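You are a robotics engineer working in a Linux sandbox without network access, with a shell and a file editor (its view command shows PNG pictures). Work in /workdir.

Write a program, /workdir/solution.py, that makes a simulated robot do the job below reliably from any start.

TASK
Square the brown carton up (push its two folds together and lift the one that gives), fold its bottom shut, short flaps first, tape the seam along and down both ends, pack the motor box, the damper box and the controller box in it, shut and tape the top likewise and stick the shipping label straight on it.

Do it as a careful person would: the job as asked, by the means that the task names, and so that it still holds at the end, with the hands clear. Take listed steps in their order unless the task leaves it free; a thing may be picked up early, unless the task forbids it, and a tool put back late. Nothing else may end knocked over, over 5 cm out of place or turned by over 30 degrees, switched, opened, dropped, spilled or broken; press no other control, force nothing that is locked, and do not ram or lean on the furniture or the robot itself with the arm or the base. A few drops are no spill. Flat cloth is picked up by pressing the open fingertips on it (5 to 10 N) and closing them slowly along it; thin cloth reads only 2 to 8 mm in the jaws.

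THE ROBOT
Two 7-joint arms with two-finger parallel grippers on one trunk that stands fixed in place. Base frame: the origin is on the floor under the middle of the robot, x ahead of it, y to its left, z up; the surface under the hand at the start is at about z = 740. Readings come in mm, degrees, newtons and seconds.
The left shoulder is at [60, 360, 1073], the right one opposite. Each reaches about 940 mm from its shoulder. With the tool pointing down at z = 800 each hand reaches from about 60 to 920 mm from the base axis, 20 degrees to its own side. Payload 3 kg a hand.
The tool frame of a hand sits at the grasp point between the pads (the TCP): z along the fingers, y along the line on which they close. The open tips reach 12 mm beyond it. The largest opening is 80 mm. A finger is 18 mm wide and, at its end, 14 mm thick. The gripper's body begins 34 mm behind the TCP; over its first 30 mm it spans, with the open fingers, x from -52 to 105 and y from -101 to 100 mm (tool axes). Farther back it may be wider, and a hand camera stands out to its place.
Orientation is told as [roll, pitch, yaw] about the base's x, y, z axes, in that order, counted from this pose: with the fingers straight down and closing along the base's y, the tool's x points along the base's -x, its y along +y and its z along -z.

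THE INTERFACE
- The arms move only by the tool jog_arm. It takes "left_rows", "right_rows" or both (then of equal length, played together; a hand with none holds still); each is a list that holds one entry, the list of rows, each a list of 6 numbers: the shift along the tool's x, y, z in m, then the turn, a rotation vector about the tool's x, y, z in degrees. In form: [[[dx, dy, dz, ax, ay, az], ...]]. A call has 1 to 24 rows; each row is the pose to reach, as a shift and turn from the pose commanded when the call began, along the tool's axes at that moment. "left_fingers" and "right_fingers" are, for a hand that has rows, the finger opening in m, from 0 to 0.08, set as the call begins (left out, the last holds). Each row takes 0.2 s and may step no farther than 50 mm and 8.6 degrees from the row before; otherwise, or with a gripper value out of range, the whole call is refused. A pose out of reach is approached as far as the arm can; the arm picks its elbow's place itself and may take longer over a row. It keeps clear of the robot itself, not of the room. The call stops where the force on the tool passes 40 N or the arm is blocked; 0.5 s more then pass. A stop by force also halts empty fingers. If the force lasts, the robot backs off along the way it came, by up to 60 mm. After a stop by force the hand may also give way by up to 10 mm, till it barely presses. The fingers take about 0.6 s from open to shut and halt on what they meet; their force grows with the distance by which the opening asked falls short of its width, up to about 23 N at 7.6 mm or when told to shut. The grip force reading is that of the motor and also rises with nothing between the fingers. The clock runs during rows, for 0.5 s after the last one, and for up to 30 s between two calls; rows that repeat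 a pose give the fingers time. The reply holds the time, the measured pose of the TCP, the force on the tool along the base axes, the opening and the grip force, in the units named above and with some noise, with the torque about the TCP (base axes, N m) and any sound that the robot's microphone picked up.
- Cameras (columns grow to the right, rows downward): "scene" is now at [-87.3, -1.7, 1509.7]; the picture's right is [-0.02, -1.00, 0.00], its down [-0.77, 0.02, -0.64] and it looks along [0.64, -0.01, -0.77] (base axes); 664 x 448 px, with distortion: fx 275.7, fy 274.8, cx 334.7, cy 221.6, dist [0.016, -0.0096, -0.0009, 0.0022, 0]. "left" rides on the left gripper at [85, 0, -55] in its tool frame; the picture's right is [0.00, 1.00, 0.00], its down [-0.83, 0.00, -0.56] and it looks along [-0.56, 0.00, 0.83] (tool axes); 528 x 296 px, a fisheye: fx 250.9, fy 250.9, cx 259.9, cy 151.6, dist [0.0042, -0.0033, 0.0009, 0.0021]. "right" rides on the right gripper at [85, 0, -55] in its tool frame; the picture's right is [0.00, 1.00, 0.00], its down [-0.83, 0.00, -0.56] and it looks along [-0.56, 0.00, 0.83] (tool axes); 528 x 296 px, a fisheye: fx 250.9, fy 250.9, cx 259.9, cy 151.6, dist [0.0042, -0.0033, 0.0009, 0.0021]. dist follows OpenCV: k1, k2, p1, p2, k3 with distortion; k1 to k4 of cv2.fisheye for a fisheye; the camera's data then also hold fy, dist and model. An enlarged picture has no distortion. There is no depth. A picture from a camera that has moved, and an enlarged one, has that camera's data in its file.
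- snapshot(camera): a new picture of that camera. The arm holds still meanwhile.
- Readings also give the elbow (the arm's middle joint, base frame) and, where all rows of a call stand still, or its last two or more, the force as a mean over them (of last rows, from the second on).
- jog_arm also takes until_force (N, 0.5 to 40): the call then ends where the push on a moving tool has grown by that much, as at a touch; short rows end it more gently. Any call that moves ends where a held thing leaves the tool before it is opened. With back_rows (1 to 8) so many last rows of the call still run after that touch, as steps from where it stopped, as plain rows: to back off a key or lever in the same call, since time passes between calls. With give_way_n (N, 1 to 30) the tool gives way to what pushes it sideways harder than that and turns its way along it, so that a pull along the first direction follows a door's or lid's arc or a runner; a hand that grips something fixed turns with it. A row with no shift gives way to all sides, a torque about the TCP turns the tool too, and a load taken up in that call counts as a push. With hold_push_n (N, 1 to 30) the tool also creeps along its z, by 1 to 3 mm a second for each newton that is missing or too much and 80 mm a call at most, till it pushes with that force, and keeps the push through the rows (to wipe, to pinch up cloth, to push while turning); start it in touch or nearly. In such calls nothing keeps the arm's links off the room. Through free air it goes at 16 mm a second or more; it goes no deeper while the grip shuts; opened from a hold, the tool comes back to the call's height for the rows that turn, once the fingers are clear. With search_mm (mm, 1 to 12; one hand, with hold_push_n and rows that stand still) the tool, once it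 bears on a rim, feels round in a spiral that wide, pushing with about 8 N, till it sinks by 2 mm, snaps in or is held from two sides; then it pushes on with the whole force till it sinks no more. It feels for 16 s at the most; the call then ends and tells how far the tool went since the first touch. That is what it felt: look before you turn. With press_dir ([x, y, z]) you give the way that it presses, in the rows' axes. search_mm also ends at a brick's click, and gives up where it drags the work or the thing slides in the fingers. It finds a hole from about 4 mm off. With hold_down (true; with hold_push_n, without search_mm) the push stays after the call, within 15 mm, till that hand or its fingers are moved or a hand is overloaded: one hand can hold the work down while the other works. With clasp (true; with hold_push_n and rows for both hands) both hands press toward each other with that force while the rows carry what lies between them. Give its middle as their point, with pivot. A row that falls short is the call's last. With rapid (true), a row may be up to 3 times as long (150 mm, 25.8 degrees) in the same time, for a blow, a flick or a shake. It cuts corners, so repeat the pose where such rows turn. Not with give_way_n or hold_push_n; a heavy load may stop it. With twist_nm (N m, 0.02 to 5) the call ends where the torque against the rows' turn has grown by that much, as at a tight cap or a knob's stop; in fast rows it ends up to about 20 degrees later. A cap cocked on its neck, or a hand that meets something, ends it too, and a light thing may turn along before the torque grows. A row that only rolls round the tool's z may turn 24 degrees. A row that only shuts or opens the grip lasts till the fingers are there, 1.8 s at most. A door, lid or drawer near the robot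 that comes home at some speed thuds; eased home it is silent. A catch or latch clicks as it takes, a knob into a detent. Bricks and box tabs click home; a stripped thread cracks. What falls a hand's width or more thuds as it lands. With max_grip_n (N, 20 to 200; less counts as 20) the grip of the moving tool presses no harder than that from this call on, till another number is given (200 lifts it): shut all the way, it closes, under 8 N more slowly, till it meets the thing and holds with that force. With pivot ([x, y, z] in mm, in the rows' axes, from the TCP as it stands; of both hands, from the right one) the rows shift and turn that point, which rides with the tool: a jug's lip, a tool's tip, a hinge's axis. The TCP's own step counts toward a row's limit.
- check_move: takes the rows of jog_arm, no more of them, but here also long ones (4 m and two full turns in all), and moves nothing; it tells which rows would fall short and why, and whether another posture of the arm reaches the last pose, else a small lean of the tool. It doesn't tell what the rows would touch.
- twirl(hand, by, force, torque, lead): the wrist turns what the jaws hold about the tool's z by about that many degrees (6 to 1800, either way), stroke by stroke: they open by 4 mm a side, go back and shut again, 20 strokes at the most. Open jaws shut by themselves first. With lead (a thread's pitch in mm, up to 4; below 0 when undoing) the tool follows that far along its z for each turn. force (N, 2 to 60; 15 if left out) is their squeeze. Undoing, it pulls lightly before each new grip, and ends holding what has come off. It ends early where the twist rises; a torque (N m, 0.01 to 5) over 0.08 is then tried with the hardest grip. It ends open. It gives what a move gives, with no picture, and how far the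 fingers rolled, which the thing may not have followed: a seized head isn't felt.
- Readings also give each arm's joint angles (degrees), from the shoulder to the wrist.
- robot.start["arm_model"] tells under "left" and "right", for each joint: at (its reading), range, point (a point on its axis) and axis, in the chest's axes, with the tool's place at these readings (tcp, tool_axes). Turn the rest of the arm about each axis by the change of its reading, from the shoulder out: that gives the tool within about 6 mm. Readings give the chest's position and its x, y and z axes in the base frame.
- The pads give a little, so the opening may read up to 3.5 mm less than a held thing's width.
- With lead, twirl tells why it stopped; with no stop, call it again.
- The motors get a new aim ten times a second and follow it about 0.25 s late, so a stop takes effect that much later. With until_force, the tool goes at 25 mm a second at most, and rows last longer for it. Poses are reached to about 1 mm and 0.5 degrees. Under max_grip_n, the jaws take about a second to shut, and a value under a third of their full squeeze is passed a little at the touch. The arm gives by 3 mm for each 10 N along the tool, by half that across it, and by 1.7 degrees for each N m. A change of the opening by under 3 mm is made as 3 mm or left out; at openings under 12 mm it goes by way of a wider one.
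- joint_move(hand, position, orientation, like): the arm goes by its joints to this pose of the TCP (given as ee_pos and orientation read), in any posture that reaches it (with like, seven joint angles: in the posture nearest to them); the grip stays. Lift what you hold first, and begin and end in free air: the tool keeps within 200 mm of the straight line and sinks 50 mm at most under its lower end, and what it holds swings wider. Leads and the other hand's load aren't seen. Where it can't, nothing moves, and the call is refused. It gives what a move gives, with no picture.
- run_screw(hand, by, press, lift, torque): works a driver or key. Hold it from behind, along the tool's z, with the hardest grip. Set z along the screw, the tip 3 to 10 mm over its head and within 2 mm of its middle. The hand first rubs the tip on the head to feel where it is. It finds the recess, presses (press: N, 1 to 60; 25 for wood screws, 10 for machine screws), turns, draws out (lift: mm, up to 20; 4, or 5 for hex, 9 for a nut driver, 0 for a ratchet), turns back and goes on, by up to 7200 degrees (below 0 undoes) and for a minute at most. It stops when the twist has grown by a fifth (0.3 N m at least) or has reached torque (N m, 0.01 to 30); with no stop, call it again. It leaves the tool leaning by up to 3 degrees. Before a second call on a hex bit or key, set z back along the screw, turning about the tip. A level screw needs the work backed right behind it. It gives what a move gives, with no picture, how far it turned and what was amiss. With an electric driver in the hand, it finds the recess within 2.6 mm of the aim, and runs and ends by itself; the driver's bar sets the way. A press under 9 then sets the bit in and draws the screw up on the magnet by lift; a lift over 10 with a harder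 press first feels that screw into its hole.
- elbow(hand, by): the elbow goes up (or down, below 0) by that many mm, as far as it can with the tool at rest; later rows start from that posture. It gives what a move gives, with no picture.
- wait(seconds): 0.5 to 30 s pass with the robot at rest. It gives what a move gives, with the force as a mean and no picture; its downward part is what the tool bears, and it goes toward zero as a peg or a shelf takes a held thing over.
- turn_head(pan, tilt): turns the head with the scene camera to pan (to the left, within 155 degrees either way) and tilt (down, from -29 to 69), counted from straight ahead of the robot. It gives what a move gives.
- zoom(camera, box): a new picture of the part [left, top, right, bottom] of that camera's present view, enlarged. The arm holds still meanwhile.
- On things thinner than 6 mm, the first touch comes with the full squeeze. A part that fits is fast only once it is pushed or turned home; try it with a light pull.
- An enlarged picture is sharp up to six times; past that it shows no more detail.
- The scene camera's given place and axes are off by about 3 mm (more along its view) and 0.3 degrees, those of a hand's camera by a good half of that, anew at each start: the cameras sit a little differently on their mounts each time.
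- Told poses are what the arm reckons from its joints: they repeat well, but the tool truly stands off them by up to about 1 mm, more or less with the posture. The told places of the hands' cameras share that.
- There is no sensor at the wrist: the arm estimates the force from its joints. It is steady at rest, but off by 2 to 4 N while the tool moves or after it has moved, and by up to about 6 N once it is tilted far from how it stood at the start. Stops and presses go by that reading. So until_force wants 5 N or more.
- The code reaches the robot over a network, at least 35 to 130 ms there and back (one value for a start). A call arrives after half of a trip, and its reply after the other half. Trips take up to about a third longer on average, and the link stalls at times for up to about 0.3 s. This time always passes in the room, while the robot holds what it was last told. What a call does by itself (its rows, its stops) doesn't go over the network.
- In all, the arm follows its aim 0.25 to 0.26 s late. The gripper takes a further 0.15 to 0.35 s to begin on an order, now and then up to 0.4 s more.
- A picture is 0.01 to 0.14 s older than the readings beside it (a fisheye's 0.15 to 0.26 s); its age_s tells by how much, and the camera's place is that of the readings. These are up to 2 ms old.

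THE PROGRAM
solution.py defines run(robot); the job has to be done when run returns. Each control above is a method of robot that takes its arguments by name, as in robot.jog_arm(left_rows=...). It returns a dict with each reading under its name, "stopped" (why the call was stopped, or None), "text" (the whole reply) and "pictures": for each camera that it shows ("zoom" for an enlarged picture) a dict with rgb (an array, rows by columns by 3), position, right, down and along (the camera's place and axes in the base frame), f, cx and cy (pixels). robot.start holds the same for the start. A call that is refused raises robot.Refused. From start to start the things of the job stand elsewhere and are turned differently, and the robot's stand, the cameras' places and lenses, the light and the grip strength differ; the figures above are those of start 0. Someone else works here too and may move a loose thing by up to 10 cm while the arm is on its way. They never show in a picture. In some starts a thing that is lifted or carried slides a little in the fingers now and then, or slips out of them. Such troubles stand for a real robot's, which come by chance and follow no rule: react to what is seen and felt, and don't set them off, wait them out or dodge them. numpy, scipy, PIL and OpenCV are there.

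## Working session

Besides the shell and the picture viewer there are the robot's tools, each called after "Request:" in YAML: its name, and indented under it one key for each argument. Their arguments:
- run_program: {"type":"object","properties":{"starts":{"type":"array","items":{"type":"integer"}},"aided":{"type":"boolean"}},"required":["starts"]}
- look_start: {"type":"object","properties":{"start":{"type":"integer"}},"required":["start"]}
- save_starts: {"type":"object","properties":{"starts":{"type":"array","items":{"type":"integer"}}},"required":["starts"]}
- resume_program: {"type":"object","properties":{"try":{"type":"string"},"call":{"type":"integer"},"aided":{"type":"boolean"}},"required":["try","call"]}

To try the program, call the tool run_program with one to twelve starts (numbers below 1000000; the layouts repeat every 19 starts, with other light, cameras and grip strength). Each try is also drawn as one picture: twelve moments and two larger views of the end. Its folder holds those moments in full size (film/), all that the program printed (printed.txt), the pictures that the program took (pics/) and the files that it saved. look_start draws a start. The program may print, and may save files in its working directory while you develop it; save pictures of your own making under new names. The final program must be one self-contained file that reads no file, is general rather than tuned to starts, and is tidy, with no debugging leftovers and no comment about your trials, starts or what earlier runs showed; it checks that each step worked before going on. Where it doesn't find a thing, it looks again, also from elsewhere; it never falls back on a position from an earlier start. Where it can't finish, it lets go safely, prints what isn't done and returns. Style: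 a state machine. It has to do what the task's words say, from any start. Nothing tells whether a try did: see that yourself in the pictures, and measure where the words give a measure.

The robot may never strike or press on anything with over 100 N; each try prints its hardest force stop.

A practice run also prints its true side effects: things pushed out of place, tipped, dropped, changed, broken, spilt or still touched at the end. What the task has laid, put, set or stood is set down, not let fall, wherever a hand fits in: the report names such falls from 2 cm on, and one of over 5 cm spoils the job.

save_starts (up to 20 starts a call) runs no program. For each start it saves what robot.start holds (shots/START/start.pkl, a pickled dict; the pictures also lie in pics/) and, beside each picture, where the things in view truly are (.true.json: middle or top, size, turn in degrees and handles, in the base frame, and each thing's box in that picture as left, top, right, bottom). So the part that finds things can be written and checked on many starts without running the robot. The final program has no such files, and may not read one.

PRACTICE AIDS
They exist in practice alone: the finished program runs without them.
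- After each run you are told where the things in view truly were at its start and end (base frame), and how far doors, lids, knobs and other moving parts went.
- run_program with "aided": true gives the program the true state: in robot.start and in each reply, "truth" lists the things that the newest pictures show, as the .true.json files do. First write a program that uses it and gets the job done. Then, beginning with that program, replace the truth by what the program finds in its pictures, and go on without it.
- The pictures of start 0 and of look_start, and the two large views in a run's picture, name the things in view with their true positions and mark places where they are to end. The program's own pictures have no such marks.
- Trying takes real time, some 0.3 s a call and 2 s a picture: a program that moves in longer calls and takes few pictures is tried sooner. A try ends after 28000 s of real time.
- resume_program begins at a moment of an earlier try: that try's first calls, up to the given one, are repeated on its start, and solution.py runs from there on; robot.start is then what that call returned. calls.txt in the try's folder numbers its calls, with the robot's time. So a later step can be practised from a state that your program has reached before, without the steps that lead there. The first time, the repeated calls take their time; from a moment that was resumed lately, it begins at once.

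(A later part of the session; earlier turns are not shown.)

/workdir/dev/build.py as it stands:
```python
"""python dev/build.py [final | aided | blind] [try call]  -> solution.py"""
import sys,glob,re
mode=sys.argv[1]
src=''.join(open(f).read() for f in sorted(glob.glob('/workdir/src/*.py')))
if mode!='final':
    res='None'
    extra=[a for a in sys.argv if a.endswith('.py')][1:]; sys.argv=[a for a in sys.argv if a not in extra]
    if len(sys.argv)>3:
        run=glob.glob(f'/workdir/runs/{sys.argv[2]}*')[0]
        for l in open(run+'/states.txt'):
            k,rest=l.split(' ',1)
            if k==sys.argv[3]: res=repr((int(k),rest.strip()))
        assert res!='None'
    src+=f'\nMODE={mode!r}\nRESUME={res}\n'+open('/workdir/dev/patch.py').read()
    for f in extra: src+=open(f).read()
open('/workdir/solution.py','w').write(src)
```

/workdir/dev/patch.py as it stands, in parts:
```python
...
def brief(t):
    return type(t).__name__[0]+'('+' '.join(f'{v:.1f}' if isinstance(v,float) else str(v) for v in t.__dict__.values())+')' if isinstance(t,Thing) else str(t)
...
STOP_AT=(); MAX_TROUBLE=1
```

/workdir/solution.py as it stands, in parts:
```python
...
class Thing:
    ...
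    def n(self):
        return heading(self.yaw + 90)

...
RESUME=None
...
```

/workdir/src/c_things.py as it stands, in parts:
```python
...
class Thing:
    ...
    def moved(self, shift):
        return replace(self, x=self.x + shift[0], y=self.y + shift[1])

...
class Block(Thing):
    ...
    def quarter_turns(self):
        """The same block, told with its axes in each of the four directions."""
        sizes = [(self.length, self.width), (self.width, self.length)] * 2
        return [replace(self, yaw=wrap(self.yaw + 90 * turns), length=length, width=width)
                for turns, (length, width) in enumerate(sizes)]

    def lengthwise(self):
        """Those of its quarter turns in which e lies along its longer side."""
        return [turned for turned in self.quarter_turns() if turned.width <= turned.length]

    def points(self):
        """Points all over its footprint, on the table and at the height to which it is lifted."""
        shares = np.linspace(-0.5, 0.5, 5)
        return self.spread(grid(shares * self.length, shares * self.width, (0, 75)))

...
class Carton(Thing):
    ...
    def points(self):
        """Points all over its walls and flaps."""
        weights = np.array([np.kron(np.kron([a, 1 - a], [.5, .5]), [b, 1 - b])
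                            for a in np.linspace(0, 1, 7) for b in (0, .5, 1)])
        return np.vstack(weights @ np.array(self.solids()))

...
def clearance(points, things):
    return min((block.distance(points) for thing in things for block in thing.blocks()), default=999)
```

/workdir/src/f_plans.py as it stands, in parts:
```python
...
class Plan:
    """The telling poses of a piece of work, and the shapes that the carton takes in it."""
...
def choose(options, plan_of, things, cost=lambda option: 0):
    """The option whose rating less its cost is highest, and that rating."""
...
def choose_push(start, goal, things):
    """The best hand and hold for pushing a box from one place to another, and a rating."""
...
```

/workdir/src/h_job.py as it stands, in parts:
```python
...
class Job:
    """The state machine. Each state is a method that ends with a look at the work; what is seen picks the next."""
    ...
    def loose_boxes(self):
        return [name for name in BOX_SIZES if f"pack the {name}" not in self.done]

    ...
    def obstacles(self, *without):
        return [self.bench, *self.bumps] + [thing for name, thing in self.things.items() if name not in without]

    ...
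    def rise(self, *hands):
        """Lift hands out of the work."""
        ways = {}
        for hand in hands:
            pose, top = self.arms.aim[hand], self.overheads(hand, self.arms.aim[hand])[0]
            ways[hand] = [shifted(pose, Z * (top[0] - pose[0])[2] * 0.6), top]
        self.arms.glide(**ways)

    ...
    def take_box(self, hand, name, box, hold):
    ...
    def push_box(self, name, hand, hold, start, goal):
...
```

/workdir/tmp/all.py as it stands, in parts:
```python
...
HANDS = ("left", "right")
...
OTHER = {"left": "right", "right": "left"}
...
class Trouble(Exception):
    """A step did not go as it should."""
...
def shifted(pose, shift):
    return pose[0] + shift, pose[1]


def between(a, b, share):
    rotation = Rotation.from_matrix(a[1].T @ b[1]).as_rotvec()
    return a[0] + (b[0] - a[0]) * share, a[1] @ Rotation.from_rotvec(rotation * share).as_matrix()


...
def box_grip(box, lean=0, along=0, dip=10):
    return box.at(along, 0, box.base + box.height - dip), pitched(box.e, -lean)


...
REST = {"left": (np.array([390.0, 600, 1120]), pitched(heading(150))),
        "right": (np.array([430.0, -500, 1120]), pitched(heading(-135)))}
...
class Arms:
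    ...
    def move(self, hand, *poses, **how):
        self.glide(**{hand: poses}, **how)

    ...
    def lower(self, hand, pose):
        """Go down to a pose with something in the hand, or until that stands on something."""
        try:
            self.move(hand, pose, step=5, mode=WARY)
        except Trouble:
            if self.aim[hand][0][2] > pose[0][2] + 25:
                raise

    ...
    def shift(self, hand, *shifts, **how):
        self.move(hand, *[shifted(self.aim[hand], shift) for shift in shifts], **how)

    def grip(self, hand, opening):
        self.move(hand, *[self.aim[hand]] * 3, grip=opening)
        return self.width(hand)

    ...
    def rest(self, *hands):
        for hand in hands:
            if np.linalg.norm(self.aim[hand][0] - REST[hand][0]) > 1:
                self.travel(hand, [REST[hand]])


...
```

Request:
run_program:
  starts: [184]

```text
start 184: the program ran to its end; ended at 1084 s after 493 calls; force stops 0; side effects: none; picture: runs/122_start184/film.png
truly, at the start (base frame, mm): brown carton middle [712.0, -238.0, 742.0], turned -137.0 degrees; motor box middle [486.0, -31.0, 765.0], turned 13.0 degrees; brown carton inside top [682.0, -205.0, 818.0], turned -137.0 degrees; damper box middle [485.0, 60.0, 757.0], turned -35.0 degrees; controller box middle [604.0, 16.0, 755.0], turned -109.0 degrees; shipping label middle [740.0, 5.0, 815.0], turned -90.0 degrees; brown carton back bottom flap middle [542.0, -274.0, 751.0], turned to 0.0 degrees (shut 90.0, open 0.0); brown carton right bottom flap middle [519.0, -300.0, 744.0], turned to -0.0 degrees (shut 90.0, open 0.0); label feeder middle [766.0, 5.0, 777.0], turned -90.0 degrees; brown carton back wall middle [602.0, -339.0, 751.0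], turned to 178.0 degrees (shut 90.0, open 0.0); landing cloth middle [595.0, 239.0, 760.0], its own corners [[621.0, 339.0, 741.0], [656.0, 259.0, 756.0], [626.0, 188.0, 782.0], [478.0, 275.0, 741.0]], 23% lying open; brown carton front bottom flap middle [652.0, -172.0, 742.0], turned to 0.0 degrees (shut 90.0, open 0.0); brown carton back top flap middle [662.0, -404.0, 751.0], turned to 0.0 degrees (shut 90.0, open 0.0); brown carton left bottom flap middle [681.0, -151.0, 748.0], turned to 0.0 degrees (shut 90.0, open 0.0); brown carton left wall middle [738.0, -214.0, 748.0], turned to 2.0 degrees (shut 90.0, open 0.0); brown carton front top flap middle [773.0, -303.0, 742.0], turned to 0.0 degrees (shut 90.0, open 0.0)
truly, at the end (base frame, mm): brown carton middle [616.0, -330.0, 792.0], turned -155.0 degrees; motor box middle [564.0, -222.0, 768.0], turned 115.0 degrees; brown carton inside top [584.0, -260.0, 748.0], turned -155.0 degrees; damper box middle [592.0, -282.0, 761.0], turned -155.0 degrees; controller box middle [573.0, -240.0, 808.0], turned 115.0 degrees; shipping label middle [565.0, -233.0, 845.0], turned 115.0 degrees; brown carton right top flap middle [514.0, -291.0, 838.0], turned to 92.2 degrees (shut 90.0, open 0.0); brown carton right wall middle [480.0, -308.0, 792.0], turned to 87.5 degrees (shut 90.0, open 0.0); brown carton front top flap middle [600.0, -295.0, 843.0], turned to 90.2 degrees (shut 90.0, open 0.0); lens filter tin middle [545.0, 575.0, 761.0], turned -90.0 degrees; spare battery middle [545.0, 670.0, 762.0], turned -90.0 degrees; brown carton back top flap middle [563.0, -228.0, 843.0], turned to 90.3 degrees (shut 90.0, open 0.0); spare motor middle [545.0, 480.0, 763.0], turned -90.0 degrees; brown carton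 right bottom flap middle [514.0, -291.0, 745.0], turned to 89.7 degrees (shut 90.0, open 0.0); spare battery middle [650.0, 623.0, 762.0], turned -90.0 degrees; brown carton left top flap middle [649.0, -232.0, 837.0], turned to 93.7 degrees (shut 90.0, open 0.0)
truly, parts that move: brown carton back bottom flap turns from 90 (shut) to 0 (open) degrees: 0 at the start, -2.1 to 90.4 on the way, 90 at the end; brown carton right bottom flap turns from 90 (shut) to 0 (open) degrees: -0 at the start, -0 to 156 on the way, 89.7 at the end; brown carton back wall turns from 90 (shut) to 0 (open) degrees: 178 at the start, 45 to 178 on the way, 92.5 at the end; brown carton front bottom flap turns from 90 (shut) to 0 (open) degrees: 0 at the start, 0 to 90.4 on the way, 90 at the end; brown carton back top flap turns from 90 (shut) to 0 (open) degrees: 0 at the start, -79.5 to 90.4 on the way, 90.3 at the end; brown carton left bottom flap turns from 90 (shut) to 0 (open) degrees: 0 at the start, 0 to 159.4 on the way, 90.1 at the end; brown carton left wall turns from 90 (shut) to 0 (open) degrees: 2 at the start, 2 to 135 on the way, 87.5 at the end; brown carton front top flap turns from 90 (shut) to 0 (open) degrees: 0 at the start, -80.4 to 90.4 on the way, 90.2 at the end
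tape: stopped in row 6 (right hand): the held thing left the tool; the commanded pose is now the measured one
pack: stopped in row 6 (right hand): the held thing left the tool; the commanded pose is now the measured one
All done.
calls 493 real 871
```

```bash
cd /workdir && grep -n "== pack" runs/122_start184/moves.txt; awk '/== pack/{c++} c>=2' runs/122_start184/moves.txt | cut -c1-170 | head -75
```

```text
265:== pack 246
289:== pack 263
312:== pack 284
336:== pack 306
== pack 263
    see_packed motor box False 0.0s
264 599.7 joi pack:2040 put_in:2049 | l [390,602,1120] F[-1,1,0] w60 q[-19,-27,-15,138,-7,69,-60]
265 604.4 joi pack:2040 approach:1439 | r [469,-472,1020] F[1,0,0] w22 q[-31,-20,7,151,43,49,77]
266 606.0 jog pack:2040 look_down_at:1556 | r [469,-472,933] F[0,0,0] w80 q[-28,-8,7,153,54,37,65]
    see motor box B(484.1 -471.5 55.2 56 56 50 0) 0.3s
268 607.6 jog pack:2040 take_box:1578 | r [479,-478,823] F[1,-2,0] w80 q[-27,13,7,146,67,30,43]
269 609.7 jog pack:2040 reach_for:1569 | r [480,-479,783] F[1,-1,2] w80 q[-27,20,8,143,74,28,35]
270 611.3 jog pack:2040 take_box:1580 | r [480,-479,783] F[1,0,0] w56 q[-27,20,8,143,73,28,35]
    see_held motor box True 0.1s
272 615.1 jog pack:2040 put_in:2057 | r [582,-260,985] F[1,-2,-3] w56 q[-13,6,16,126,34,56,64]
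273 615.9 elb pack:2040 put_in:2059 | r [582,-261,984] F[1,-3,-2] w56 q[-13,6,16,126,35,56,63] !! right hand out of reach, approached as far as the arm can: row 1
274 618.3 jog pack:2040 put_in:2060 | r [577,-228,858] F[2,-1,-3] w56 q[-13,21,22,129,38,38,58]
275 621.1 jog pack:2040 put_in:2061 | r [578,-227,800] F[2,-2,-1] w56 q[-12,29,21,127,39,32,54]
276 622.2 jog pack:2040 put_in:2062 | r [578,-228,788] F[2,-2,-1] w56 q[-12,31,21,126,39,31,54]
277 623.8 jog pack:2040 release_box:1587 | r [578,-228,788] F[1,-1,0] w69 q[-13,31,22,126,40,31,53]
278 625.0 jog pack:2040 release_box:1588 | r [578,-228,808] F[2,-2,-2] w69 q[-13,28,22,127,39,33,54]
279 628.6 jog pack:2040 put_in:2064 | r [582,-262,985] F[2,0,-3] w69 q[-16,6,19,127,35,56,63]
280 629.6 jog pack:2040 rise:1455 | r [582,-262,1020] F[1,-2,-2] w69 q[-16,3,18,125,34,60,65]
281 634.0 joi pack:2041 view:1494 | r [557,-408,1154] F[2,0,0] w69 q[-2,-11,-6,119,7,72,-90]
282 636.4 joi pack:2041 view:1494 | l [557,-116,1153] F[0,1,0] w60 q[30,20,15,81,-1,73,-36]
    see_carton  C(582.0 -262.1 7.8 upright 92.2 -39 -40.0 0 0 False) 0.6s
    see_packed motor box True 0.0s
== pack 284
    see_packed damper box False 0.0s
285 640.4 joi pack:2040 put_in:2049 | l [391,600,1120] F[-1,0,0] w60 q[-19,-27,-15,138,-7,69,-60]
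286 643.1 joi pack:2040 approach:1439 | r [474,40,1019] F[3,0,0] w69 q[55,19,-12,99,1,80,-9]
287 644.2 jog pack:2040 look_down_at:1556 | r [474,40,921] F[2,0,0] w80 q[56,25,-13,105,3,69,-10]
    see damper box B(485.2 61.8 -125.8 70 45 35 0) 0.3s
289 645.8 jog pack:2040 take_box:1578 | r [472,42,811] F[1,1,-1] w67 q[55,36,-10,106,4,56,-12]
290 648.0 jog pack:2040 reach_for:1569 | r [471,41,771] F[2,1,1] w67 q[55,41,-11,105,6,53,-12]
291 649.5 jog pack:2040 take_box:1580 | r [471,41,771] F[1,1,1] w44 q[55,40,-11,105,6,53,-12]
    see_held damper box True 0.1s
293 655.1 jog pack:2040 put_in:2057 | r [565,-217,970] F[2,2,-1] w44 q[43,8,-32,125,26,57,56]
294 656.3 jog pack:2040 put_in:2057 | r [582,-262,969] F[2,-2,-1] w44 q[41,7,-35,128,29,51,69]
295 657.2 elb pack:2040 put_in:2059 | r [582,-262,969] F[2,-2,-1] w44 q[41,7,-35,128,29,51,69] !! right hand out of reach, approached as far as the arm can: row 1
296 659.5 jog pack:2040 put_in:2060 | r [583,-269,848] F[2,1,0] w44 q[37,23,-30,128,47,42,53]
297 662.3 jog pack:2040 put_in:2061 | r [582,-261,790] F[3,-1,-1] w44 q[34,31,-25,125,55,39,47]
298 663.5 jog pack:2040 put_in:2062 | r [582,-261,778] F[2,1,1] w44 q[33,32,-24,125,56,38,46]
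299 664.9 jog pack:2040 release_box:1587 | r [582,-261,778] F[3,1,1] w58 q[33,32,-24,125,56,38,46]
300 666.0 jog pack:2040 release_box:1588 | r [582,-261,798] F[2,-2,-2] w58 q[34,30,-26,126,54,39,48]
301 669.4 jog pack:2040 put_in:2064 | r [582,-262,970] F[3,1,-2] w58 q[40,7,-34,128,28,51,69]
302 670.4 jog pack:2040 rise:1455 | r [582,-262,1018] F[2,0,-2] w58 q[40,2,-34,126,23,56,74]
303 675.0 joi pack:2041 view:1494 | r [557,-408,1154] F[1,2,0] w58 q[1,-12,-9,119,7,72,-90]
304 677.4 joi pack:2041 view:1494 | l [556,-118,1154] F[-1,0,1] w60 q[31,20,15,81,-1,72,-35]
    see_carton  C(582.7 -262.5 7.8 upright 92.2 -39 -39.5 0 0 False) 0.6s
    see_packed damper box True 0.0s
== pack 306
    see_packed controller box False 0.0s
307 680.7 joi pack:2040 put_in:2049 | l [390,600,1120] F[0,-1,1] w60 q[-19,-28,-15,138,-7,68,-60]
308 682.9 joi pack:2040 approach:1439 | r [559,32,1019] F[1,0,0] w58 q[47,28,-8,84,-8,84,-33]
309 684.1 jog pack:2040 look_down_at:1556 | r [559,32,913] F[1,3,1] w80 q[46,35,-6,90,-8,72,-31]
    see controller box B(558.1 27.3 -105.2 90 52 30 0) 0.3s
311 685.6 jog pack:2040 take_box:1578 | r [560,32,803] F[1,0,-1] w74 q[46,45,-7,90,-7,62,-30]
312 687.8 jog pack:2040 reach_for:1569 | r [560,32,762] F[1,1,0] w74 q[46,50,-6,89,-7,58,-29]
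313 689.4 jog pack:2040 take_box:1580 | r [560,32,763] F[2,0,0] w51 q[46,50,-6,89,-7,59,-29]
    see_held controller box True 0.1s
315 694.9 jog pack:2040 put_in:2057 | r [576,-177,965] F[2,0,-3] w51 q[36,15,-23,115,23,67,38]
316 696.9 jog pack:2040 put_in:2057 | r [583,-263,964] F[3,1,-1] w51 q[33,7,-28,128,31,51,66]
317 697.8 elb pack:2040 put_in:2059 | r [583,-263,964] F[4,0,-1] w51 q[33,7,-28,128,31,51,67] !! right hand out of reach, approached as far as the arm can: row 1
318 699.7 jog pack:2040 put_in:2060 | r [580,-243,888] F[2,0,0] w51 q[36,17,-27,129,42,44,59]
319 702.5 jog pack:2040 put_in:2061 | r [580,-243,830] F[0,1,-1] w51 q[33,24,-23,127,50,40,52]
320 703.6 jog pack:2040 put_in:2062 | r [580,-243,818] F[2,-1,-2] w51 q[32,26,-22,127,51,39,51]
321 705.2 jog pack:2040 release_box:1587 | r [580,-243,818] F[2,-1,-1] w65 q[32,26,-22,127,51,39,51]
322 706.4 jog pack:2040 release_box:1588 | r [580,-243,838] F[2,-1,-3] w65 q[33,23,-23,128,48,40,53]
323 709.1 jog pack:2040 put_in:2064 | r [583,-263,964] F[0,0,-2] w65 q[34,7,-29,128,31,51,67]
324 710.1 jog pack:2040 rise:1455 | r [582,-263,1019] F[2,0,-2] w65 q[34,2,-29,126,25,57,73]
325 714.7 joi pack:2041 view:1494 | r [557,-408,1154] F[2,0,-2] w65 q[-2,-11,-6,119,7,72,-90]
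326 717.9 joi pack:2041 view:1494 | l [558,-116,1154] F[0,-1,0] w60 q[31,21,15,81,0,73,-36]
    see_carton  C(582.0 -261.7 7.8 upright 92.0 -39 -41.0 0 0 False) 0.7s
    see_packed controller box True 0.0s
== raise_flaps 328
329 722.1 joi raise_flaps:1870 approach:1439 | l [557,-82,1051] F[0,0,1] w60 q[63,13,-26,116,77,39,-102]
330 723.9 joi raise_flaps:1870 approach:1439 | r [607,-442,1052] F[2,-2,-1] w65 q[-25,16,3,104,41,90,-132]
331 726.2 jog raise_flaps:1870 swing_long_flaps:1856 | l [557,-82,887] F[0,-1,1] w60 q[58,30,-22,114,100,41,-125] | r [607,-442,887] F[2,-3,1] w60 q[-25,30,3,108,42,76,-1
```

```bash
cd /workdir && cat > tmp/x_184.py <<'E'

_d=eval(RESUME[1]); _d.update(state='survey',aim={h:(REST[h][0].tolist(),REST[h][1].tolist()) for h in HANDS}); RESUME=(251,repr(_d))
MAX_TROUBLE=8; STOP_AT=('raise_flaps',)
E
python dev/build.py blind 122 284 tmp/x_184.py
```

```text
(no output)
```

Request:
resume_program:
  try: "runs/121_start184"
  call: 251

```text
start 184: the program ran to its end; ended at 749 s after 101 calls; force stops 0; side effects: none; picture: runs/123_start184/film.png
truly, at the start (base frame, mm): brown carton middle [712.0, -238.0, 742.0], turned -137.0 degrees; motor box middle [486.0, -31.0, 765.0], turned 13.0 degrees; brown carton inside top [682.0, -205.0, 818.0], turned -137.0 degrees; damper box middle [485.0, 60.0, 757.0], turned -35.0 degrees; controller box middle [604.0, 16.0, 755.0], turned -109.0 degrees; shipping label middle [740.0, 5.0, 815.0], turned -90.0 degrees; brown carton back bottom flap middle [542.0, -274.0, 751.0], turned to 0.0 degrees (shut 90.0, open 0.0); brown carton right bottom flap middle [519.0, -300.0, 744.0], turned to -0.0 degrees (shut 90.0, open 0.0); label feeder middle [766.0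, 5.0, 777.0], turned -90.0 degrees; brown carton back wall middle [602.0, -339.0, 751.0], turned to 178.0 degrees (shut 90.0, open 0.0); landing cloth middle [595.0, 239.0, 760.0], its own corners [[621.0, 339.0, 741.0], [656.0, 259.0, 756.0], [626.0, 188.0, 782.0], [478.0, 275.0, 741.0]], 23% lying open; brown carton front bottom flap middle [652.0, -172.0, 742.0], turned to 0.0 degrees (shut 90.0, open 0.0); brown carton back top flap middle [662.0, -404.0, 751.0], turned to 0.0 degrees (shut 90.0, open 0.0); brown carton left bottom flap middle [681.0, -151.0, 748.0], turned to 0.0 degrees (shut 90.0, open 0.0); brown carton left wall middle [738.0, -214.0, 748.0], turned to 2.0 degrees (shut 90.0, open 0.0); brown carton front top flap middle [773.0, -303.0, 742.0], turned to 0.0 degrees (shut 90.0, open 0.0)
truly, at the end (base frame, mm): brown carton middle [595.0, -337.0, 792.0], turned -173.0 degrees; motor box middle [577.0, -217.0, 769.0], turned 98.0 degrees; brown carton inside top [585.0, -261.0, 748.0], turned -173.0 degrees; damper box middle [585.0, -284.0, 761.0], turned -173.0 degrees; controller box middle [579.0, -237.0, 809.0], turned 97.0 degrees; shipping label middle [740.0, 5.0, 815.0], turned -90.0 degrees; brown carton back top flap middle [566.0, -162.0, 873.0], turned to -38.6 degrees (shut 90.0, open 0.0); brown carton front top flap middle [598.0, -361.0, 873.0], turned to -39.2 degrees (shut 90.0, open 0.0); brown carton right top flap middle [471.0, -276.0, 877.0], turned to 0.0 degrees (shut 90.0, open 0.0); brown carton left top flap middle [693.0, -246.0, 877.0], turned to 0.0 degrees (shut 90.0, open 0.0); brown carton back wall middle [569.0, -185.0, 792.0], turned to 92.5 degrees (shut 90.0, open 0.0); brown carton right wall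 middle [471.0, -275.0, 792.0], turned to 87.5 degrees (shut 90.0, open 0.0); brown carton left wall middle [693.0, -246.0, 792.0], turned to 87.5 degrees (shut 90.0, open 0.0); brown carton back bottom flap middle [574.0, -223.0, 742.0], turned to 90.1 degrees (shut 90.0, open 0.0); brown carton front bottom flap middle [590.0, -299.0, 742.0], turned to 90.0 degrees (shut 90.0, open 0.0); brown carton right bottom flap middle [509.0, -269.0, 746.0], turned to 89.8 degrees (shut 90.0, open 0.0)
truly, parts that move: brown carton back bottom flap turns from 90 (shut) to 0 (open) degrees: 0 at the start, -2 to 90.3 on the way, 90.1 at the end; brown carton right bottom flap turns from 90 (shut) to 0 (open) degrees: -0 at the start, -0 to 153.6 on the way, 89.8 at the end; brown carton back wall turns from 90 (shut) to 0 (open) degrees: 178 at the start, 45 to 178 on the way, 92.5 at the end; brown carton front bottom flap turns from 90 (shut) to 0 (open) degrees: 0 at the start, 0 to 90.2 on the way, 90 at the end; brown carton back top flap turns from 90 (shut) to 0 (open) degrees: 0 at the start, -79.4 to 3.2 on the way, -38.6 at the end; brown carton left bottom flap turns from 90 (shut) to 0 (open) degrees: 0 at the start, 0 to 162 on the way, 92 at the end; brown carton left wall turns from 90 (shut) to 0 (open) degrees: 2 at the start, 2 to 135 on the way, 87.5 at the end; brown carton front top flap turns from 90 (shut) to 0 (open) degrees: 0 at the start, -80.8 to 3.6 on the way, -39.2 at the end
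pack: the damper box has moved
pack: the damper box has moved
pack: stopped in row 4 (right hand): the held thing left the tool; the commanded pose is now the measured one
stopping at raise_flaps 352
calls 352 real 137
```

```bash
cd /workdir && cut -c1-150 runs/123_start184/moves.txt | grep -v " joi " | head -64; ls runs/123_start184/pics | grep zoom.png | tr '\n' ' '
```

```text
== survey 254
    spot_carton  C(585.8 -262.6 7.8 upright 92.2 -39 -40.0 0 0 False) 0.3s
    spot tape gun G(650.2 -628.5 3.8 0) 1.0s
    spot shipping label L(741.0 1.8 180.0 75) 0.3s
    spot damper box B(497.6 53.9 -2.5 70 45 35 0) 0.3s
    spot controller box B(563.1 25.6 85.0 90 52 30 0) 0.3s
    see_carton  C(582.0 -261.4 7.4 upright 92.5 -39 -40.0 0 0 False) 0.8s
== pack 259
    see_packed damper box False 0.0s
262 581.9 jog pack:2040 look_down_at:1556 | r [473,40,921] F[1,0,0] w80 q[56,25,-12,105,3,69,-10]
    see damper box B(476.4 55.3 -133.2 35 45 70 0) 1.5s
264 584.7 jog let_go:2237 withdraw:1465 | r [473,40,921] F[1,0,0] w80 q[56,25,-12,105,3,69,-10]
265 585.9 jog let_go:2237 rise:1455 | r [474,40,1019] F[2,1,-1] w80 q[56,18,-12,100,1,80,-9]
== pack 266
    see_packed damper box False 0.0s
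268 592.8 jog pack:2033 look_down_at:1556 | r [458,36,954] F[1,-1,0] w80 q[-12,20,59,122,-23,49,14]
    see damper box B(475.7 55.0 -133.5 35 45 70 0) 0.3s
270 594.8 jog pack:2033 push_box:1675 | r [450,29,864] F[1,1,1] w0 q[-5,29,49,125,-36,40,23]
271 597.8 jog pack:2033 reach_for:1569 | r [450,28,804] F[2,0,1] w0 q[2,36,41,124,-43,35,27]
272 600.6 jog pack:2033 reach_for:1569 | r [488,69,804] F[0,0,-1] w0 q[7,43,39,112,-42,41,25]
273 602.2 jog pack:2033 push_box:1678 | r [485,65,844] F[2,-1,-2] w0 q[4,37,43,114,-38,43,23]
274 603.8 jog pack:2033 rise:1455 | r [485,64,1016] F[3,1,-2] w0 q[-8,21,58,111,-20,59,12]
276 606.6 jog pack:2033 look_down_at:1556 | r [488,68,954] F[-1,-1,1] w80 q[26,18,20,113,-8,49,4]
    see damper box B(513.0 93.8 -133.8 70 45 35 0) 2.1s
278 610.0 jog let_go:2237 withdraw:1465 | r [488,68,954] F[0,-1,1] w80 q[26,18,20,114,-8,49,4]
279 611.0 jog let_go:2237 rise:1455 | r [488,69,1017] F[3,0,-2] w80 q[26,14,20,110,-5,57,2]
== pack 280
    see_packed damper box False 0.0s
282 622.7 jog pack:2037 look_down_at:1556 | r [513,93,915] F[1,0,-1] w80 q[29,27,18,106,-11,48,-84]
    see damper box B(513.5 90.8 -43.8 45 70 35 0) 0.3s
284 625.0 jog pack:2037 take_box:1578 | r [514,91,806] F[1,0,0] w80 q[32,39,13,106,-14,38,-83]
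285 627.2 jog pack:2037 reach_for:1569 | r [513,91,766] F[2,-2,0] w80 q[33,43,12,104,-15,34,-82]
286 629.3 jog pack:2037 take_box:1580 | r [513,91,766] F[1,-1,3] w68 q[33,43,12,104,-15,34,-82]
    see_held damper box True 0.1s
288 634.8 jog pack:2037 carry:1646 | r [748,-146,965] F[0,0,-2] w68 q[18,36,-1,81,1,62,-47]
289 637.8 jog pack:2037 carry:1646 | r [807,-206,785] F[1,0,-1] w68 q[14,61,-3,65,4,54,-35]
290 639.2 jog pack:2037 carry:1648 | r [807,-206,766] F[2,0,2] w68 q[14,64,-3,64,4,53,-35]
291 640.8 jog pack:2037 release_box:1587 | r [807,-205,765] F[1,1,-1] w79 q[14,64,-3,64,4,53,-35]
292 641.9 jog pack:2037 release_box:1588 | r [807,-205,785] F[2,0,-2] w79 q[14,61,-3,65,4,54,-35]
293 644.1 jog pack:2037 rise:1455 | r [807,-205,1017] F[1,-1,0] w79 q[13,45,-3,59,2,76,-34]
== pack 293
    see_packed damper box False 0.0s
295 648.3 jog pack:2040 look_down_at:1556 | r [790,-188,921] F[1,-1,0] w79 q[2,57,14,53,3,81,55]
    see damper box B(810.8 -204.0 135.0 70 45 35 0) 0.3s
297 649.8 jog pack:2040 take_box:1578 | r [793,-186,811] F[2,1,-1] w67 q[3,66,13,51,3,73,53]
298 652.0 jog pack:2040 reach_for:1569 | r [793,-186,771] F[1,1,1] w67 q[4,72,12,48,3,72,53]
299 653.6 jog pack:2040 take_box:1580 | r [793,-186,771] F[1,0,2] w44 q[4,72,12,48,3,71,53]
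    see_held damper box True 0.1s
301 657.5 jog pack:2040 put_in:2057 | r [582,-262,970] F[2,0,-2] w44 q[-7,5,13,128,23,49,74]
302 658.4 elb pack:2040 put_in:2059 | r [582,-262,970] F[2,-1,-2] w44 q[-7,5,13,128,23,49,74] !! right hand out of reach, approached as far as the arm
303 660.8 jog pack:2040 put_in:2060 | r [582,-268,848] F[1,0,0] w44 q[-6,20,13,130,26,33,67]
304 663.6 jog pack:2040 put_in:2061 | r [582,-260,790] F[3,1,1] w44 q[-5,28,14,129,27,27,65]
305 664.7 jog pack:2040 put_in:2062 | r [582,-260,778] F[2,0,-1] w44 q[-5,30,14,128,27,25,64]
306 666.3 jog pack:2040 release_box:1587 | r [582,-260,778] F[2,0,0] w58 q[-5,30,14,128,27,25,64]
307 667.5 jog pack:2040 release_box:1588 | r [581,-260,798] F[2,-1,-3] w58 q[-5,27,14,129,27,27,65]
308 670.9 jog pack:2040 put_in:2064 | r [582,-262,970] F[2,-1,-2] w58 q[-5,5,11,129,23,49,73]
309 671.9 jog pack:2040 rise:1455 | r [582,-261,1019] F[1,-1,-2] w58 q[-5,1,11,126,22,55,76]
    see_carton  C(582.0 -261.8 7.6 upright 92.2 -39 -39.5 0 0 False) 0.6s
    see_packed damper box True 0.0s
== pack 313
    see_packed controller box False 0.0s
316 686.3 jog pack:2040 look_down_at:1556 | r [559,31,914] F[2,0,0] w80 q[46,34,-6,91,-8,72,-31]
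    see controller box B(558.6 27.3 -105.5 90 52 30 0) 0.2s
318 687.8 jog pack:2040 take_box:1578 | r [560,32,803] F[2,0,0] w74 q[47,45,-7,91,-7,62,-29]
297_zoom.png 300_zoom.png 301_zoom.png 305_zoom.png 311_zoom.png 320_zoom.png 326_zoom.png 330_zoom.png 340_zoom.png 344_zoom.png 357_zoom.png 358_zoom.png 362_zoom.png 366_zoom.png 372_zoom.png 375_zoom.png 376_zoom.png 380_zoom.png 384_zoom.png 398_zoom.png 399_zoom.png 
```

```bash
cd /workdir && cat > dev/x_stand.py <<'E'

_pack=Job.pack; ONCE=[1]
def pack(s):
    name='controller box'
    if ONCE and s.loose_boxes()[0]==name:
        ONCE.pop(); a=s.arms; flat=s.things[name]; things=s.obstacles(name)+[s.carton]
        def poses(box):
            up=replace(box,length=30,height=90); g=box_grip(box,45,-31,12); e=box_grip(up,-45,3,14)
            return [g,shifted(g,80*Z),shifted(between(g,e,0.5),60*Z),shifted(e,20*Z),e]
        (hand,box),r=choose(list(product(HANDS,flat.lengthwise())),lambda o:Plan([(o[0],p) for p in poses(o[1])],margin=10),things); print(hand,r)
        a.rest(OTHER[hand]); s.tries=9; s.take_box(hand,name,box,(45,-31,12)); P=poses(s.things[name])
        a.move(hand,*P[1:4],step=15); a.lower(hand,P[4]); a.grip(hand,80); a.shift(hand,-60*P[4][1][:,2],step=15); s.rise(hand)
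        if SIDEWAYS:
            up=s.things[name]=replace(s.things[name],length=30,height=90)
            opts=[(choose_push(st,st.moved(55*st.e),things),st) for st in up.quarter_turns() if st.length>st.width and clearance(st.moved(95*st.e).points(),things)>5]
            (o,r),st=max(opts,key=lambda o:o[0][1])
            try: s.push_box(name,*o,st,st.moved(55*st.e))
            except Trouble as e: print('hack',e,brief(s.things[name]))
        s.things[name]=replace(flat,x=0); raise Trouble('stood up')
    return _pack(s)
Job.pack=pack; MAX_TROUBLE=10; STOP_AT=('raise_flaps',)
E
echo "SIDEWAYS=False" > tmp/x_s0.py; echo "SIDEWAYS=True" > tmp/x_s1.py; python dev/build.py blind 122 306 dev/x_stand.py tmp/x_s0.py
```

```text
(no output)
```

Request:
resume_program:
  try: "runs/122_start184"
  call: 306

```text
start 184: the program ran to its end; ended at 920 s after 133 calls; force stops 0; side effects: none; picture: runs/124_start184/film.png
truly, at the start (base frame, mm): brown carton middle [712.0, -238.0, 742.0], turned -137.0 degrees; motor box middle [486.0, -31.0, 765.0], turned 13.0 degrees; brown carton inside top [682.0, -205.0, 818.0], turned -137.0 degrees; damper box middle [485.0, 60.0, 757.0], turned -35.0 degrees; controller box middle [604.0, 16.0, 755.0], turned -109.0 degrees; shipping label middle [740.0, 5.0, 815.0], turned -90.0 degrees; brown carton back bottom flap middle [542.0, -274.0, 751.0], turned to 0.0 degrees (shut 90.0, open 0.0); brown carton right bottom flap middle [519.0, -300.0, 744.0], turned to -0.0 degrees (shut 90.0, open 0.0); label feeder middle [766.0, 5.0, 777.0], turned -90.0 degrees; brown carton back wall middle [602.0, -339.0, 751.0], turned to 178.0 degrees (shut 90.0, open 0.0); landing cloth middle [595.0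, 239.0, 760.0], its own corners [[621.0, 339.0, 741.0], [656.0, 259.0, 756.0], [626.0, 188.0, 782.0], [478.0, 275.0, 741.0]], 23% lying open; brown carton front bottom flap middle [652.0, -172.0, 742.0], turned to 0.0 degrees (shut 90.0, open 0.0); brown carton back top flap middle [662.0, -404.0, 751.0], turned to 0.0 degrees (shut 90.0, open 0.0); brown carton left bottom flap middle [681.0, -151.0, 748.0], turned to 0.0 degrees (shut 90.0, open 0.0); brown carton left wall middle [738.0, -214.0, 748.0], turned to 2.0 degrees (shut 90.0, open 0.0); brown carton front top flap middle [773.0, -303.0, 742.0], turned to 0.0 degrees (shut 90.0, open 0.0)
truly, at the end (base frame, mm): brown carton middle [597.0, -335.0, 792.0], turned -172.0 degrees; motor box middle [577.0, -216.0, 769.0], turned 98.0 degrees; brown carton inside top [586.0, -259.0, 748.0], turned -172.0 degrees; damper box middle [587.0, -282.0, 761.0], turned -171.0 degrees; controller box middle [580.0, -234.0, 809.0], turned -82.0 degrees; shipping label middle [740.0, 5.0, 815.0], turned -90.0 degrees; brown carton back top flap middle [566.0, -160.0, 873.0], turned to -38.6 degrees (shut 90.0, open 0.0); brown carton front top flap middle [600.0, -359.0, 873.0], turned to -39.0 degrees (shut 90.0, open 0.0); brown carton right top flap middle [472.0, -275.0, 877.0], turned to 0.0 degrees (shut 90.0, open 0.0); brown carton left top flap middle [694.0, -244.0, 877.0], turned to 0.0 degrees (shut 90.0, open 0.0); brown carton back wall middle [569.0, -184.0, 792.0], turned to 92.5 degrees (shut 90.0, open 0.0); brown carton right wall middle [472.0, -275.0, 792.0], turned to 87.5 degrees (shut 90.0, open 0.0); brown carton left wall middle [694.0, -244.0, 792.0], turned to 87.5 degrees (shut 90.0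, open 0.0); brown carton back bottom flap middle [574.0, -222.0, 742.0], turned to 90.1 degrees (shut 90.0, open 0.0); brown carton front bottom flap middle [591.0, -297.0, 742.0], turned to 90.2 degrees (shut 90.0, open 0.0); brown carton right bottom flap middle [510.0, -268.0, 746.0], turned to 89.9 degrees (shut 90.0, open 0.0)
truly, parts that move: brown carton back bottom flap turns from 90 (shut) to 0 (open) degrees: 0 at the start, -2.1 to 90.4 on the way, 90.1 at the end; brown carton right bottom flap turns from 90 (shut) to 0 (open) degrees: -0 at the start, -0 to 156 on the way, 89.9 at the end; brown carton back wall turns from 90 (shut) to 0 (open) degrees: 178 at the start, 45 to 178 on the way, 92.5 at the end; brown carton front bottom flap turns from 90 (shut) to 0 (open) degrees: 0 at the start, 0 to 90.4 on the way, 90.2 at the end; brown carton back top flap turns from 90 (shut) to 0 (open) degrees: 0 at the start, -79.5 to 2.8 on the way, -38.6 at the end; brown carton left bottom flap turns from 90 (shut) to 0 (open) degrees: 0 at the start, 0 to 159.4 on the way, 90.3 at the end; brown carton left wall turns from 90 (shut) to 0 (open) degrees: 2 at the start, 2 to 135 on the way, 87.5 at the end; brown carton front top flap turns from 90 (shut) to 0 (open) degrees: 0 at the start, -80.4 to 2.7 on the way, -39 at the end
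left -1.9072096128005374
pack: stood up
pack: the controller box has moved
pack: stopped in row 19 (left hand): the held thing left the tool; the commanded pose is now the measured one
pack: the controller box has moved
stopping at raise_flaps 439
calls 439 real 133
```

```bash
cd /workdir && cut -c1-130 runs/124_start184/moves.txt | grep -v " joi " | head -70; python dev/build.py blind 122 306 dev/x_stand.py tmp/x_s1.py
```

```text
== pack 309
312 685.2 jog pack:2255 look_down_at:1556 | l [566,56,908] F[0,-2,2] w80 q[-1,23,24,120,52,48,56]
    see controller box B(559.8 28.3 -105.2 90 52 30 0) 0.3s
314 686.9 jog pack:2255 take_box:1578 | l [568,58,798] F[0,0,0] w74 q[0,38,23,116,54,39,47]
315 689.1 jog pack:2255 reach_for:1569 | l [567,58,758] F[-1,-1,1] w74 q[1,44,23,113,55,37,44]
316 690.7 jog pack:2255 take_box:1580 | l [568,58,758] F[-1,-1,0] w51 q[1,44,23,113,55,37,44]
317 695.3 jog pack:2256 | l [559,25,837] F[-1,-1,0] w51 q[85,55,-49,99,-1,63,118]
318 696.7 jog pack:2256 | l [559,25,817] F[-2,2,3] w51 q[88,61,-52,98,6,62,115]
319 698.3 jog pack:2256 | l [559,25,816] F[-2,0,1] w80 q[88,61,-52,98,6,62,115]
320 699.9 jog pack:2256 | l [547,-16,859] F[-1,0,1] w80 q[93,64,-59,92,12,71,112]
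321 701.4 jog pack:2256 rise:1455 | l [547,-16,1040] F[0,-1,0] w80 q[98,52,-70,88,5,85,105]
== survey 322
    spot_carton  C(584.8 -263.5 7.8 upright 92.2 -39 -39.5 0 0 False) 0.3s
    spot tape gun G(654.0 -639.5 3.8 0) 1.0s
    spot shipping label L(741.0 2.3 180.0 75) 0.3s
    spot controller box B(568.8 25.5 90.0 30 52 90 0) 0.6s
    see_carton  C(581.4 -261.6 7.4 upright 92.5 -39.5 -40.5 0 0 False) 1.0s
== clear_table 327
330 723.0 jog clear_table:1711 look_down_at:1556 | r [569,26,970] F[0,-1,0] w80 q[39,21,-2,105,1,54,36]
    see controller box B(560.8 28.7 -195.0 52 30 90 0) 0.3s
332 724.6 jog clear_table:1711 take_box:1578 | r [560,29,860] F[2,-1,-1] w52 q[41,31,-4,109,3,41,51]
333 726.8 jog clear_table:1711 reach_for:1569 | r [561,28,820] F[0,0,0] w52 q[41,35,-3,108,3,37,51]
334 728.8 jog clear_table:1711 take_box:1580 | r [561,28,820] F[0,0,0] w29 q[41,35,-3,108,3,37,51]
    see_held controller box True 0.1s
336 731.4 jog clear_table:1711 carry:1646 | r [597,20,841] F[1,0,-1] w29 q[36,36,-1,102,1,42,35]
337 732.7 jog clear_table:1711 carry:1648 | r [597,20,820] F[2,1,-2] w29 q[36,38,-1,102,1,40,34]
338 734.1 jog clear_table:1711 release_box:1587 | r [597,20,820] F[2,2,-1] w43 q[36,38,-1,102,1,40,34]
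339 735.3 jog clear_table:1711 release_box:1588 | r [597,20,840] F[1,0,-2] w43 q[36,36,-1,102,1,42,34]
340 737.0 jog clear_table:1711 rise:1455 | r [597,20,1017] F[2,0,-2] w43 q[36,22,-1,97,0,61,35]
    see_carton  C(582.2 -262.7 7.6 upright 92.5 -39.0 -39.5 0 0 False) 0.7s
== pack 344
    see_packed controller box False 0.0s
347 748.9 jog pack:2264 look_down_at:1556 | l [597,43,974] F[-1,0,0] w80 q[29,19,2,108,-1,53,-59]
    see controller box B(598.3 18.7 180.8 52 30 90 0) 0.3s
349 750.9 jog pack:2264 push_box:1675 | l [598,53,884] F[1,0,-1] w0 q[28,26,2,112,-1,42,-59]
350 753.9 jog pack:2264 reach_for:1569 | l [598,53,824] F[0,-1,2] w0 q[28,33,2,111,-2,36,-59]
351 756.6 jog pack:2264 reach_for:1569 | l [598,-2,824] F[1,0,0] w0 q[33,37,1,104,-1,39,-55]
352 758.2 jog pack:2264 push_box:1678 | l [598,3,864] F[0,-1,0] w0 q[32,32,2,105,-1,43,-56]
353 759.8 jog pack:2264 rise:1455 | l [598,3,1016] F[1,0,0] w0 q[31,20,3,100,-1,60,-56]
355 761.6 jog pack:2264 look_down_at:1556 | l [598,-3,974] F[-1,-1,2] w80 q[31,23,3,102,-2,56,-55]
    see controller box B(597.5 -42.0 179.8 52 90 30 0) 1.9s
357 764.8 jog let_go:2237 withdraw:1465 | l [598,-3,974] F[-1,-1,2] w80 q[31,23,3,102,-2,56,-55]
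358 765.8 jog let_go:2237 rise:1455 | l [599,-2,1016] F[-1,0,0] w80 q[31,20,3,99,-1,61,-55]
== pack 359
    see_packed controller box False 0.0s
361 774.1 jog pack:2264 look_down_at:1556 | l [597,-73,913] F[0,0,1] w80 q[35,34,4,93,-3,53,-50]
    see controller box B(599.0 -42.8 89.8 90 52 30 0) 0.3s
363 775.6 jog pack:2264 take_box:1578 | l [599,-74,804] F[0,0,1] w74 q[35,45,4,92,-4,43,-49]
364 777.8 jog pack:2264 reach_for:1569 | l [599,-74,763] F[-1,0,1] w74 q[35,50,4,90,-5,40,-48]
365 779.6 jog pack:2264 take_box:1580 | l [599,-74,764] F[0,0,1] w51 q[35,50,4,90,-5,40,-48]
    see_held controller box True 0.1s
367 784.0 jog pack:2264 carry:1646 | l [586,-36,963] F[-1,-1,1] w40 q[24,26,15,100,-8,55,-122] !! heard: thud / stopped in row 19 
368 785.6 jog let_go:2237 withdraw:1465 | l [586,-36,963] F[0,0,1] w60 q[24,26,15,100,-8,55,-121]
369 786.6 jog let_go:2237 rise:1455 | l [586,-36,1017] F[0,0,0] w60 q[23,22,16,97,-7,61,-122]
== survey 370
    spot_carton  C(585.1 -263.4 7.6 upright 92.5 -39.0 -39.5 0 0 False) 0.3s
    spot tape gun G(654.1 -639.6 3.8 0) 0.9s
    spot shipping label L(741.1 2.2 180.0 75) 0.2s
    spot controller box B(605.9 -46.3 25.0 90 52 30 0) 0.3s
    see_carton  C(582.1 -262.3 7.6 upright 92.2 -39.5 -40.0 0 0 False) 0.7s
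== pack 375
    see_packed controller box False 0.0s
378 802.2 jog pack:2264 look_down_at:1556 | l [599,-74,913] F[0,0,0] w80 q[35,35,4,92,-3,53,-50]
    see controller box B(604.0 -42.3 30.5 90 52 30 0) 0.6s
380 804.1 jog let_go:2237 withdraw:1465 | l [599,-74,913] F[0,0,0] w80 q[35,35,4,92,-3,53,-50]
381 805.5 jog let_go:2237 rise:1455 | l [599,-74,1017] F[-2,-1,1] w80 q[35,28,5,87,-3,65,-50]
== pack 382
    see_packed controller box False 0.0s
384 819.0 jog pack:2264 turn_carton:1819 | l [541,-123,924] F[0,-2,1] w44 q[81,32,-35,112,99,19,-21]
385 821.6 jog pack:2264 turn_carton:1820 | l [557,-152,886] F[0,-1,2] w44 q[78,41,-32,104,101,20,-21]
```

Request:
resume_program:
  try: "runs/122_start184"
  call: 306

```text
start 184: the program ran to its end; ended at 807 s after 70 calls; force stops 0; side effects: none; picture: runs/125_start184/film.png
truly, at the start (base frame, mm): brown carton middle [712.0, -238.0, 742.0], turned -137.0 degrees; motor box middle [486.0, -31.0, 765.0], turned 13.0 degrees; brown carton inside top [682.0, -205.0, 818.0], turned -137.0 degrees; damper box middle [485.0, 60.0, 757.0], turned -35.0 degrees; controller box middle [604.0, 16.0, 755.0], turned -109.0 degrees; shipping label middle [740.0, 5.0, 815.0], turned -90.0 degrees; brown carton back bottom flap middle [542.0, -274.0, 751.0], turned to 0.0 degrees (shut 90.0, open 0.0); brown carton right bottom flap middle [519.0, -300.0, 744.0], turned to -0.0 degrees (shut 90.0, open 0.0); label feeder middle [766.0, 5.0, 777.0], turned -90.0 degrees; brown carton back wall middle [602.0, -339.0, 751.0], turned to 178.0 degrees (shut 90.0, open 0.0); landing cloth middle [595.0, 239.0, 760.0], its own corners [[621.0, 339.0, 741.0], [656.0, 259.0, 756.0], [626.0, 188.0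, 782.0], [478.0, 275.0, 741.0]], 23% lying open; brown carton front bottom flap middle [652.0, -172.0, 742.0], turned to 0.0 degrees (shut 90.0, open 0.0); brown carton back top flap middle [662.0, -404.0, 751.0], turned to 0.0 degrees (shut 90.0, open 0.0); brown carton left bottom flap middle [681.0, -151.0, 748.0], turned to 0.0 degrees (shut 90.0, open 0.0); brown carton left wall middle [738.0, -214.0, 748.0], turned to 2.0 degrees (shut 90.0, open 0.0); brown carton front top flap middle [773.0, -303.0, 742.0], turned to 0.0 degrees (shut 90.0, open 0.0)
truly, at the end (base frame, mm): brown carton middle [595.0, -337.0, 792.0], turned -172.0 degrees; motor box middle [577.0, -218.0, 769.0], turned 98.0 degrees; brown carton inside top [585.0, -261.0, 748.0], turned -172.0 degrees; damper box middle [586.0, -284.0, 761.0], turned -172.0 degrees; controller box middle [579.0, -238.0, 809.0], turned 98.0 degrees; shipping label middle [740.0, 5.0, 815.0], turned -90.0 degrees; brown carton back top flap middle [565.0, -162.0, 873.0], turned to -38.6 degrees (shut 90.0, open 0.0); brown carton front top flap middle [598.0, -361.0, 873.0], turned to -39.1 degrees (shut 90.0, open 0.0); brown carton right top flap middle [471.0, -276.0, 877.0], turned to 0.0 degrees (shut 90.0, open 0.0); brown carton left top flap middle [693.0, -246.0, 877.0], turned to 0.0 degrees (shut 90.0, open 0.0); brown carton back wall middle [569.0, -186.0, 792.0], turned to 92.5 degrees (shut 90.0, open 0.0); brown carton right wall middle [471.0, -276.0, 792.0], turned to 87.5 degrees (shut 90.0, open 0.0); brown carton left wall middle [693.0, -246.0, 792.0], turned to 87.5 degrees (shut 90.0, open 0.0); brown carton back bottom flap middle [574.0, -224.0, 742.0], turned to 90.1 degrees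 (shut 90.0, open 0.0); brown carton front bottom flap middle [590.0, -299.0, 742.0], turned to 90.2 degrees (shut 90.0, open 0.0); brown carton right bottom flap middle [509.0, -270.0, 746.0], turned to 89.9 degrees (shut 90.0, open 0.0)
truly, parts that move: brown carton back bottom flap turns from 90 (shut) to 0 (open) degrees: 0 at the start, 0 to 90.1 on the way, 90.1 at the end; brown carton right bottom flap turns from 90 (shut) to 0 (open) degrees: -0 at the start, -0 to 89.9 on the way, 89.9 at the end; brown carton back wall turns from 90 (shut) to 0 (open) degrees: 178 at the start, 92.5 to 178 on the way, 92.5 at the end; brown carton front bottom flap turns from 90 (shut) to 0 (open) degrees: 0 at the start, 0 to 90.2 on the way, 90.2 at the end; brown carton back top flap turns from 90 (shut) to 0 (open) degrees: 0 at the start, -38.6 to 0 on the way, -38.6 at the end; brown carton left bottom flap turns from 90 (shut) to 0 (open) degrees: 0 at the start, 0 to 90.3 on the way, 90.3 at the end; brown carton left wall turns from 90 (shut) to 0 (open) degrees: 2 at the start, 2 to 87.5 on the way, 87.5 at the end; brown carton front top flap turns from 90 (shut) to 0 (open) degrees: 0 at the start, -39.1 to 0 on the way, -39.1 at the end
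left -1.9072096128005374
hack the controller box has moved B(490.7 44.8 -104.8 30 90 52 0)
pack: stood up
pack: the controller box has moved
stopping at raise_flaps 376
calls 376 real 91
```

```bash
cd /workdir && cut -c1-130 runs/125_start184/moves.txt | grep -E "see|spot|==|reach_for|!!" | head -70
```

```text
== pack 309
    see controller box B(559.6 28.8 -105.0 90 52 30 0) 0.2s
315 688.4 jog pack:2255 reach_for:1569 | l [567,59,758] F[0,-1,0] w74 q[1,43,22,113,56,37,44]
    see controller box B(560.1 27.1 -104.8 30 52 90 0) 0.2s
326 713.9 jog pack:2261 reach_for:1569 | l [603,15,824] F[0,0,1] w0 q[29,36,4,106,-4,38,-160]
327 717.0 jog pack:2261 reach_for:1569 | l [541,31,824] F[0,-1,1] w0 q[30,28,5,120,-4,32,-158]
    see controller box B(490.7 44.8 -104.8 30 90 52 0) 2.1s
== survey 335
    spot_carton  C(584.7 -263.5 7.8 upright 92.2 -39 -39.5 0 0 False) 0.3s
    spot tape gun G(654.1 -641.5 2.5 0) 0.9s
    spot shipping label L(742.0 2.3 180.0 75) 0.3s
    spot controller box B(494.4 45.7 -11.2 90 30 52 0) 0.7s
    see_carton  C(582.1 -262.0 7.8 upright 92.2 -39.5 -40.0 0 0 False) 0.7s
== pack 340
    see_packed controller box False 0.0s
    see controller box B(489.6 44.7 -15.0 90 30 52 0) 0.3s
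346 752.0 jog pack:2264 reach_for:1569 | r [483,12,786] F[1,0,-1] w0 q[2,39,37,120,-42,34,-9]
347 754.8 jog pack:2264 reach_for:1569 | r [493,66,786] F[2,-1,-2] w0 q[9,44,36,111,-41,39,-8]
    see controller box B(498.2 91.6 -11.2 90 52 30 0) 1.9s
== pack 355
    see_packed controller box False 0.0s
    see controller box B(500.2 89.1 -11.2 90 52 30 0) 0.3s
360 774.9 jog pack:2264 reach_for:1569 | r [495,90,762] F[0,-1,1] w74 q[20,46,29,109,-71,38,-69]
    see_held controller box True 0.1s
365 787.3 elb pack:2264 put_in:2059 | r [582,-262,965] F[3,1,-1] w51 q[-5,6,11,128,25,49,71] !! right hand out of reach, approache
    see_carton  C(582.1 -262.0 7.8 upright 91.8 -40.0 -40.0 0 0 False) 0.6s
    see_packed controller box True 0.0s
== raise_flaps 376
```

```bash
cd /workdir && python dev/build.py final && cp solution.py dev/final_126.py && rm -rf dev/src_126 && cp -r src dev/src_126 && awk 'length>120' solution.py; python - <<'E'
import ast,re
s=open('solution.py').read(); t=ast.parse(s)
names=[n.name for n in ast.walk(t) if isinstance(n,(ast.FunctionDef,ast.ClassDef))]+[x.id for n in t.body if isinstance(n,ast.Assign) for tg in n.targets for x in ast.walk(tg) if isinstance(x,ast.Name)]
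print('unused',[n for n in set(names) if len(re.findall(r'\b'+n+r'\b',s))<2 and n!='__init__'])
print(re.findall(r'open\(|truth|pickle|#.*',s))
E
wc -l solution.py
```

```text
unused []
['# ---------------------------------------------------------------- geometry', '# ---------------------------------------------------------------- kinematics', '# ---------------------------------------------------------------- things', '# What stands round the free part of the table, from its front left corner: the next work place,', '# the outgoing parcel and two spare rolls of tape.', '# ---------------------------------------------------------------- where the hands go', '# ---------------------------------------------------------------- moving', '# ---------------------------------------------------------------- choosing places', '# ---------------------------------------------------------------- seeing', '# Hue, its tolerance and least strength, counted from the colour of the table.', '# ---------------------------------------------------------------- the job', '# ------------------------------------------------------------ getting there and away', '# ------------------------------------------------------------ looking', '# ------------------------------------------------------------ boxes', '# ------------------------------------------------------------ states']
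2126 solution.py
```

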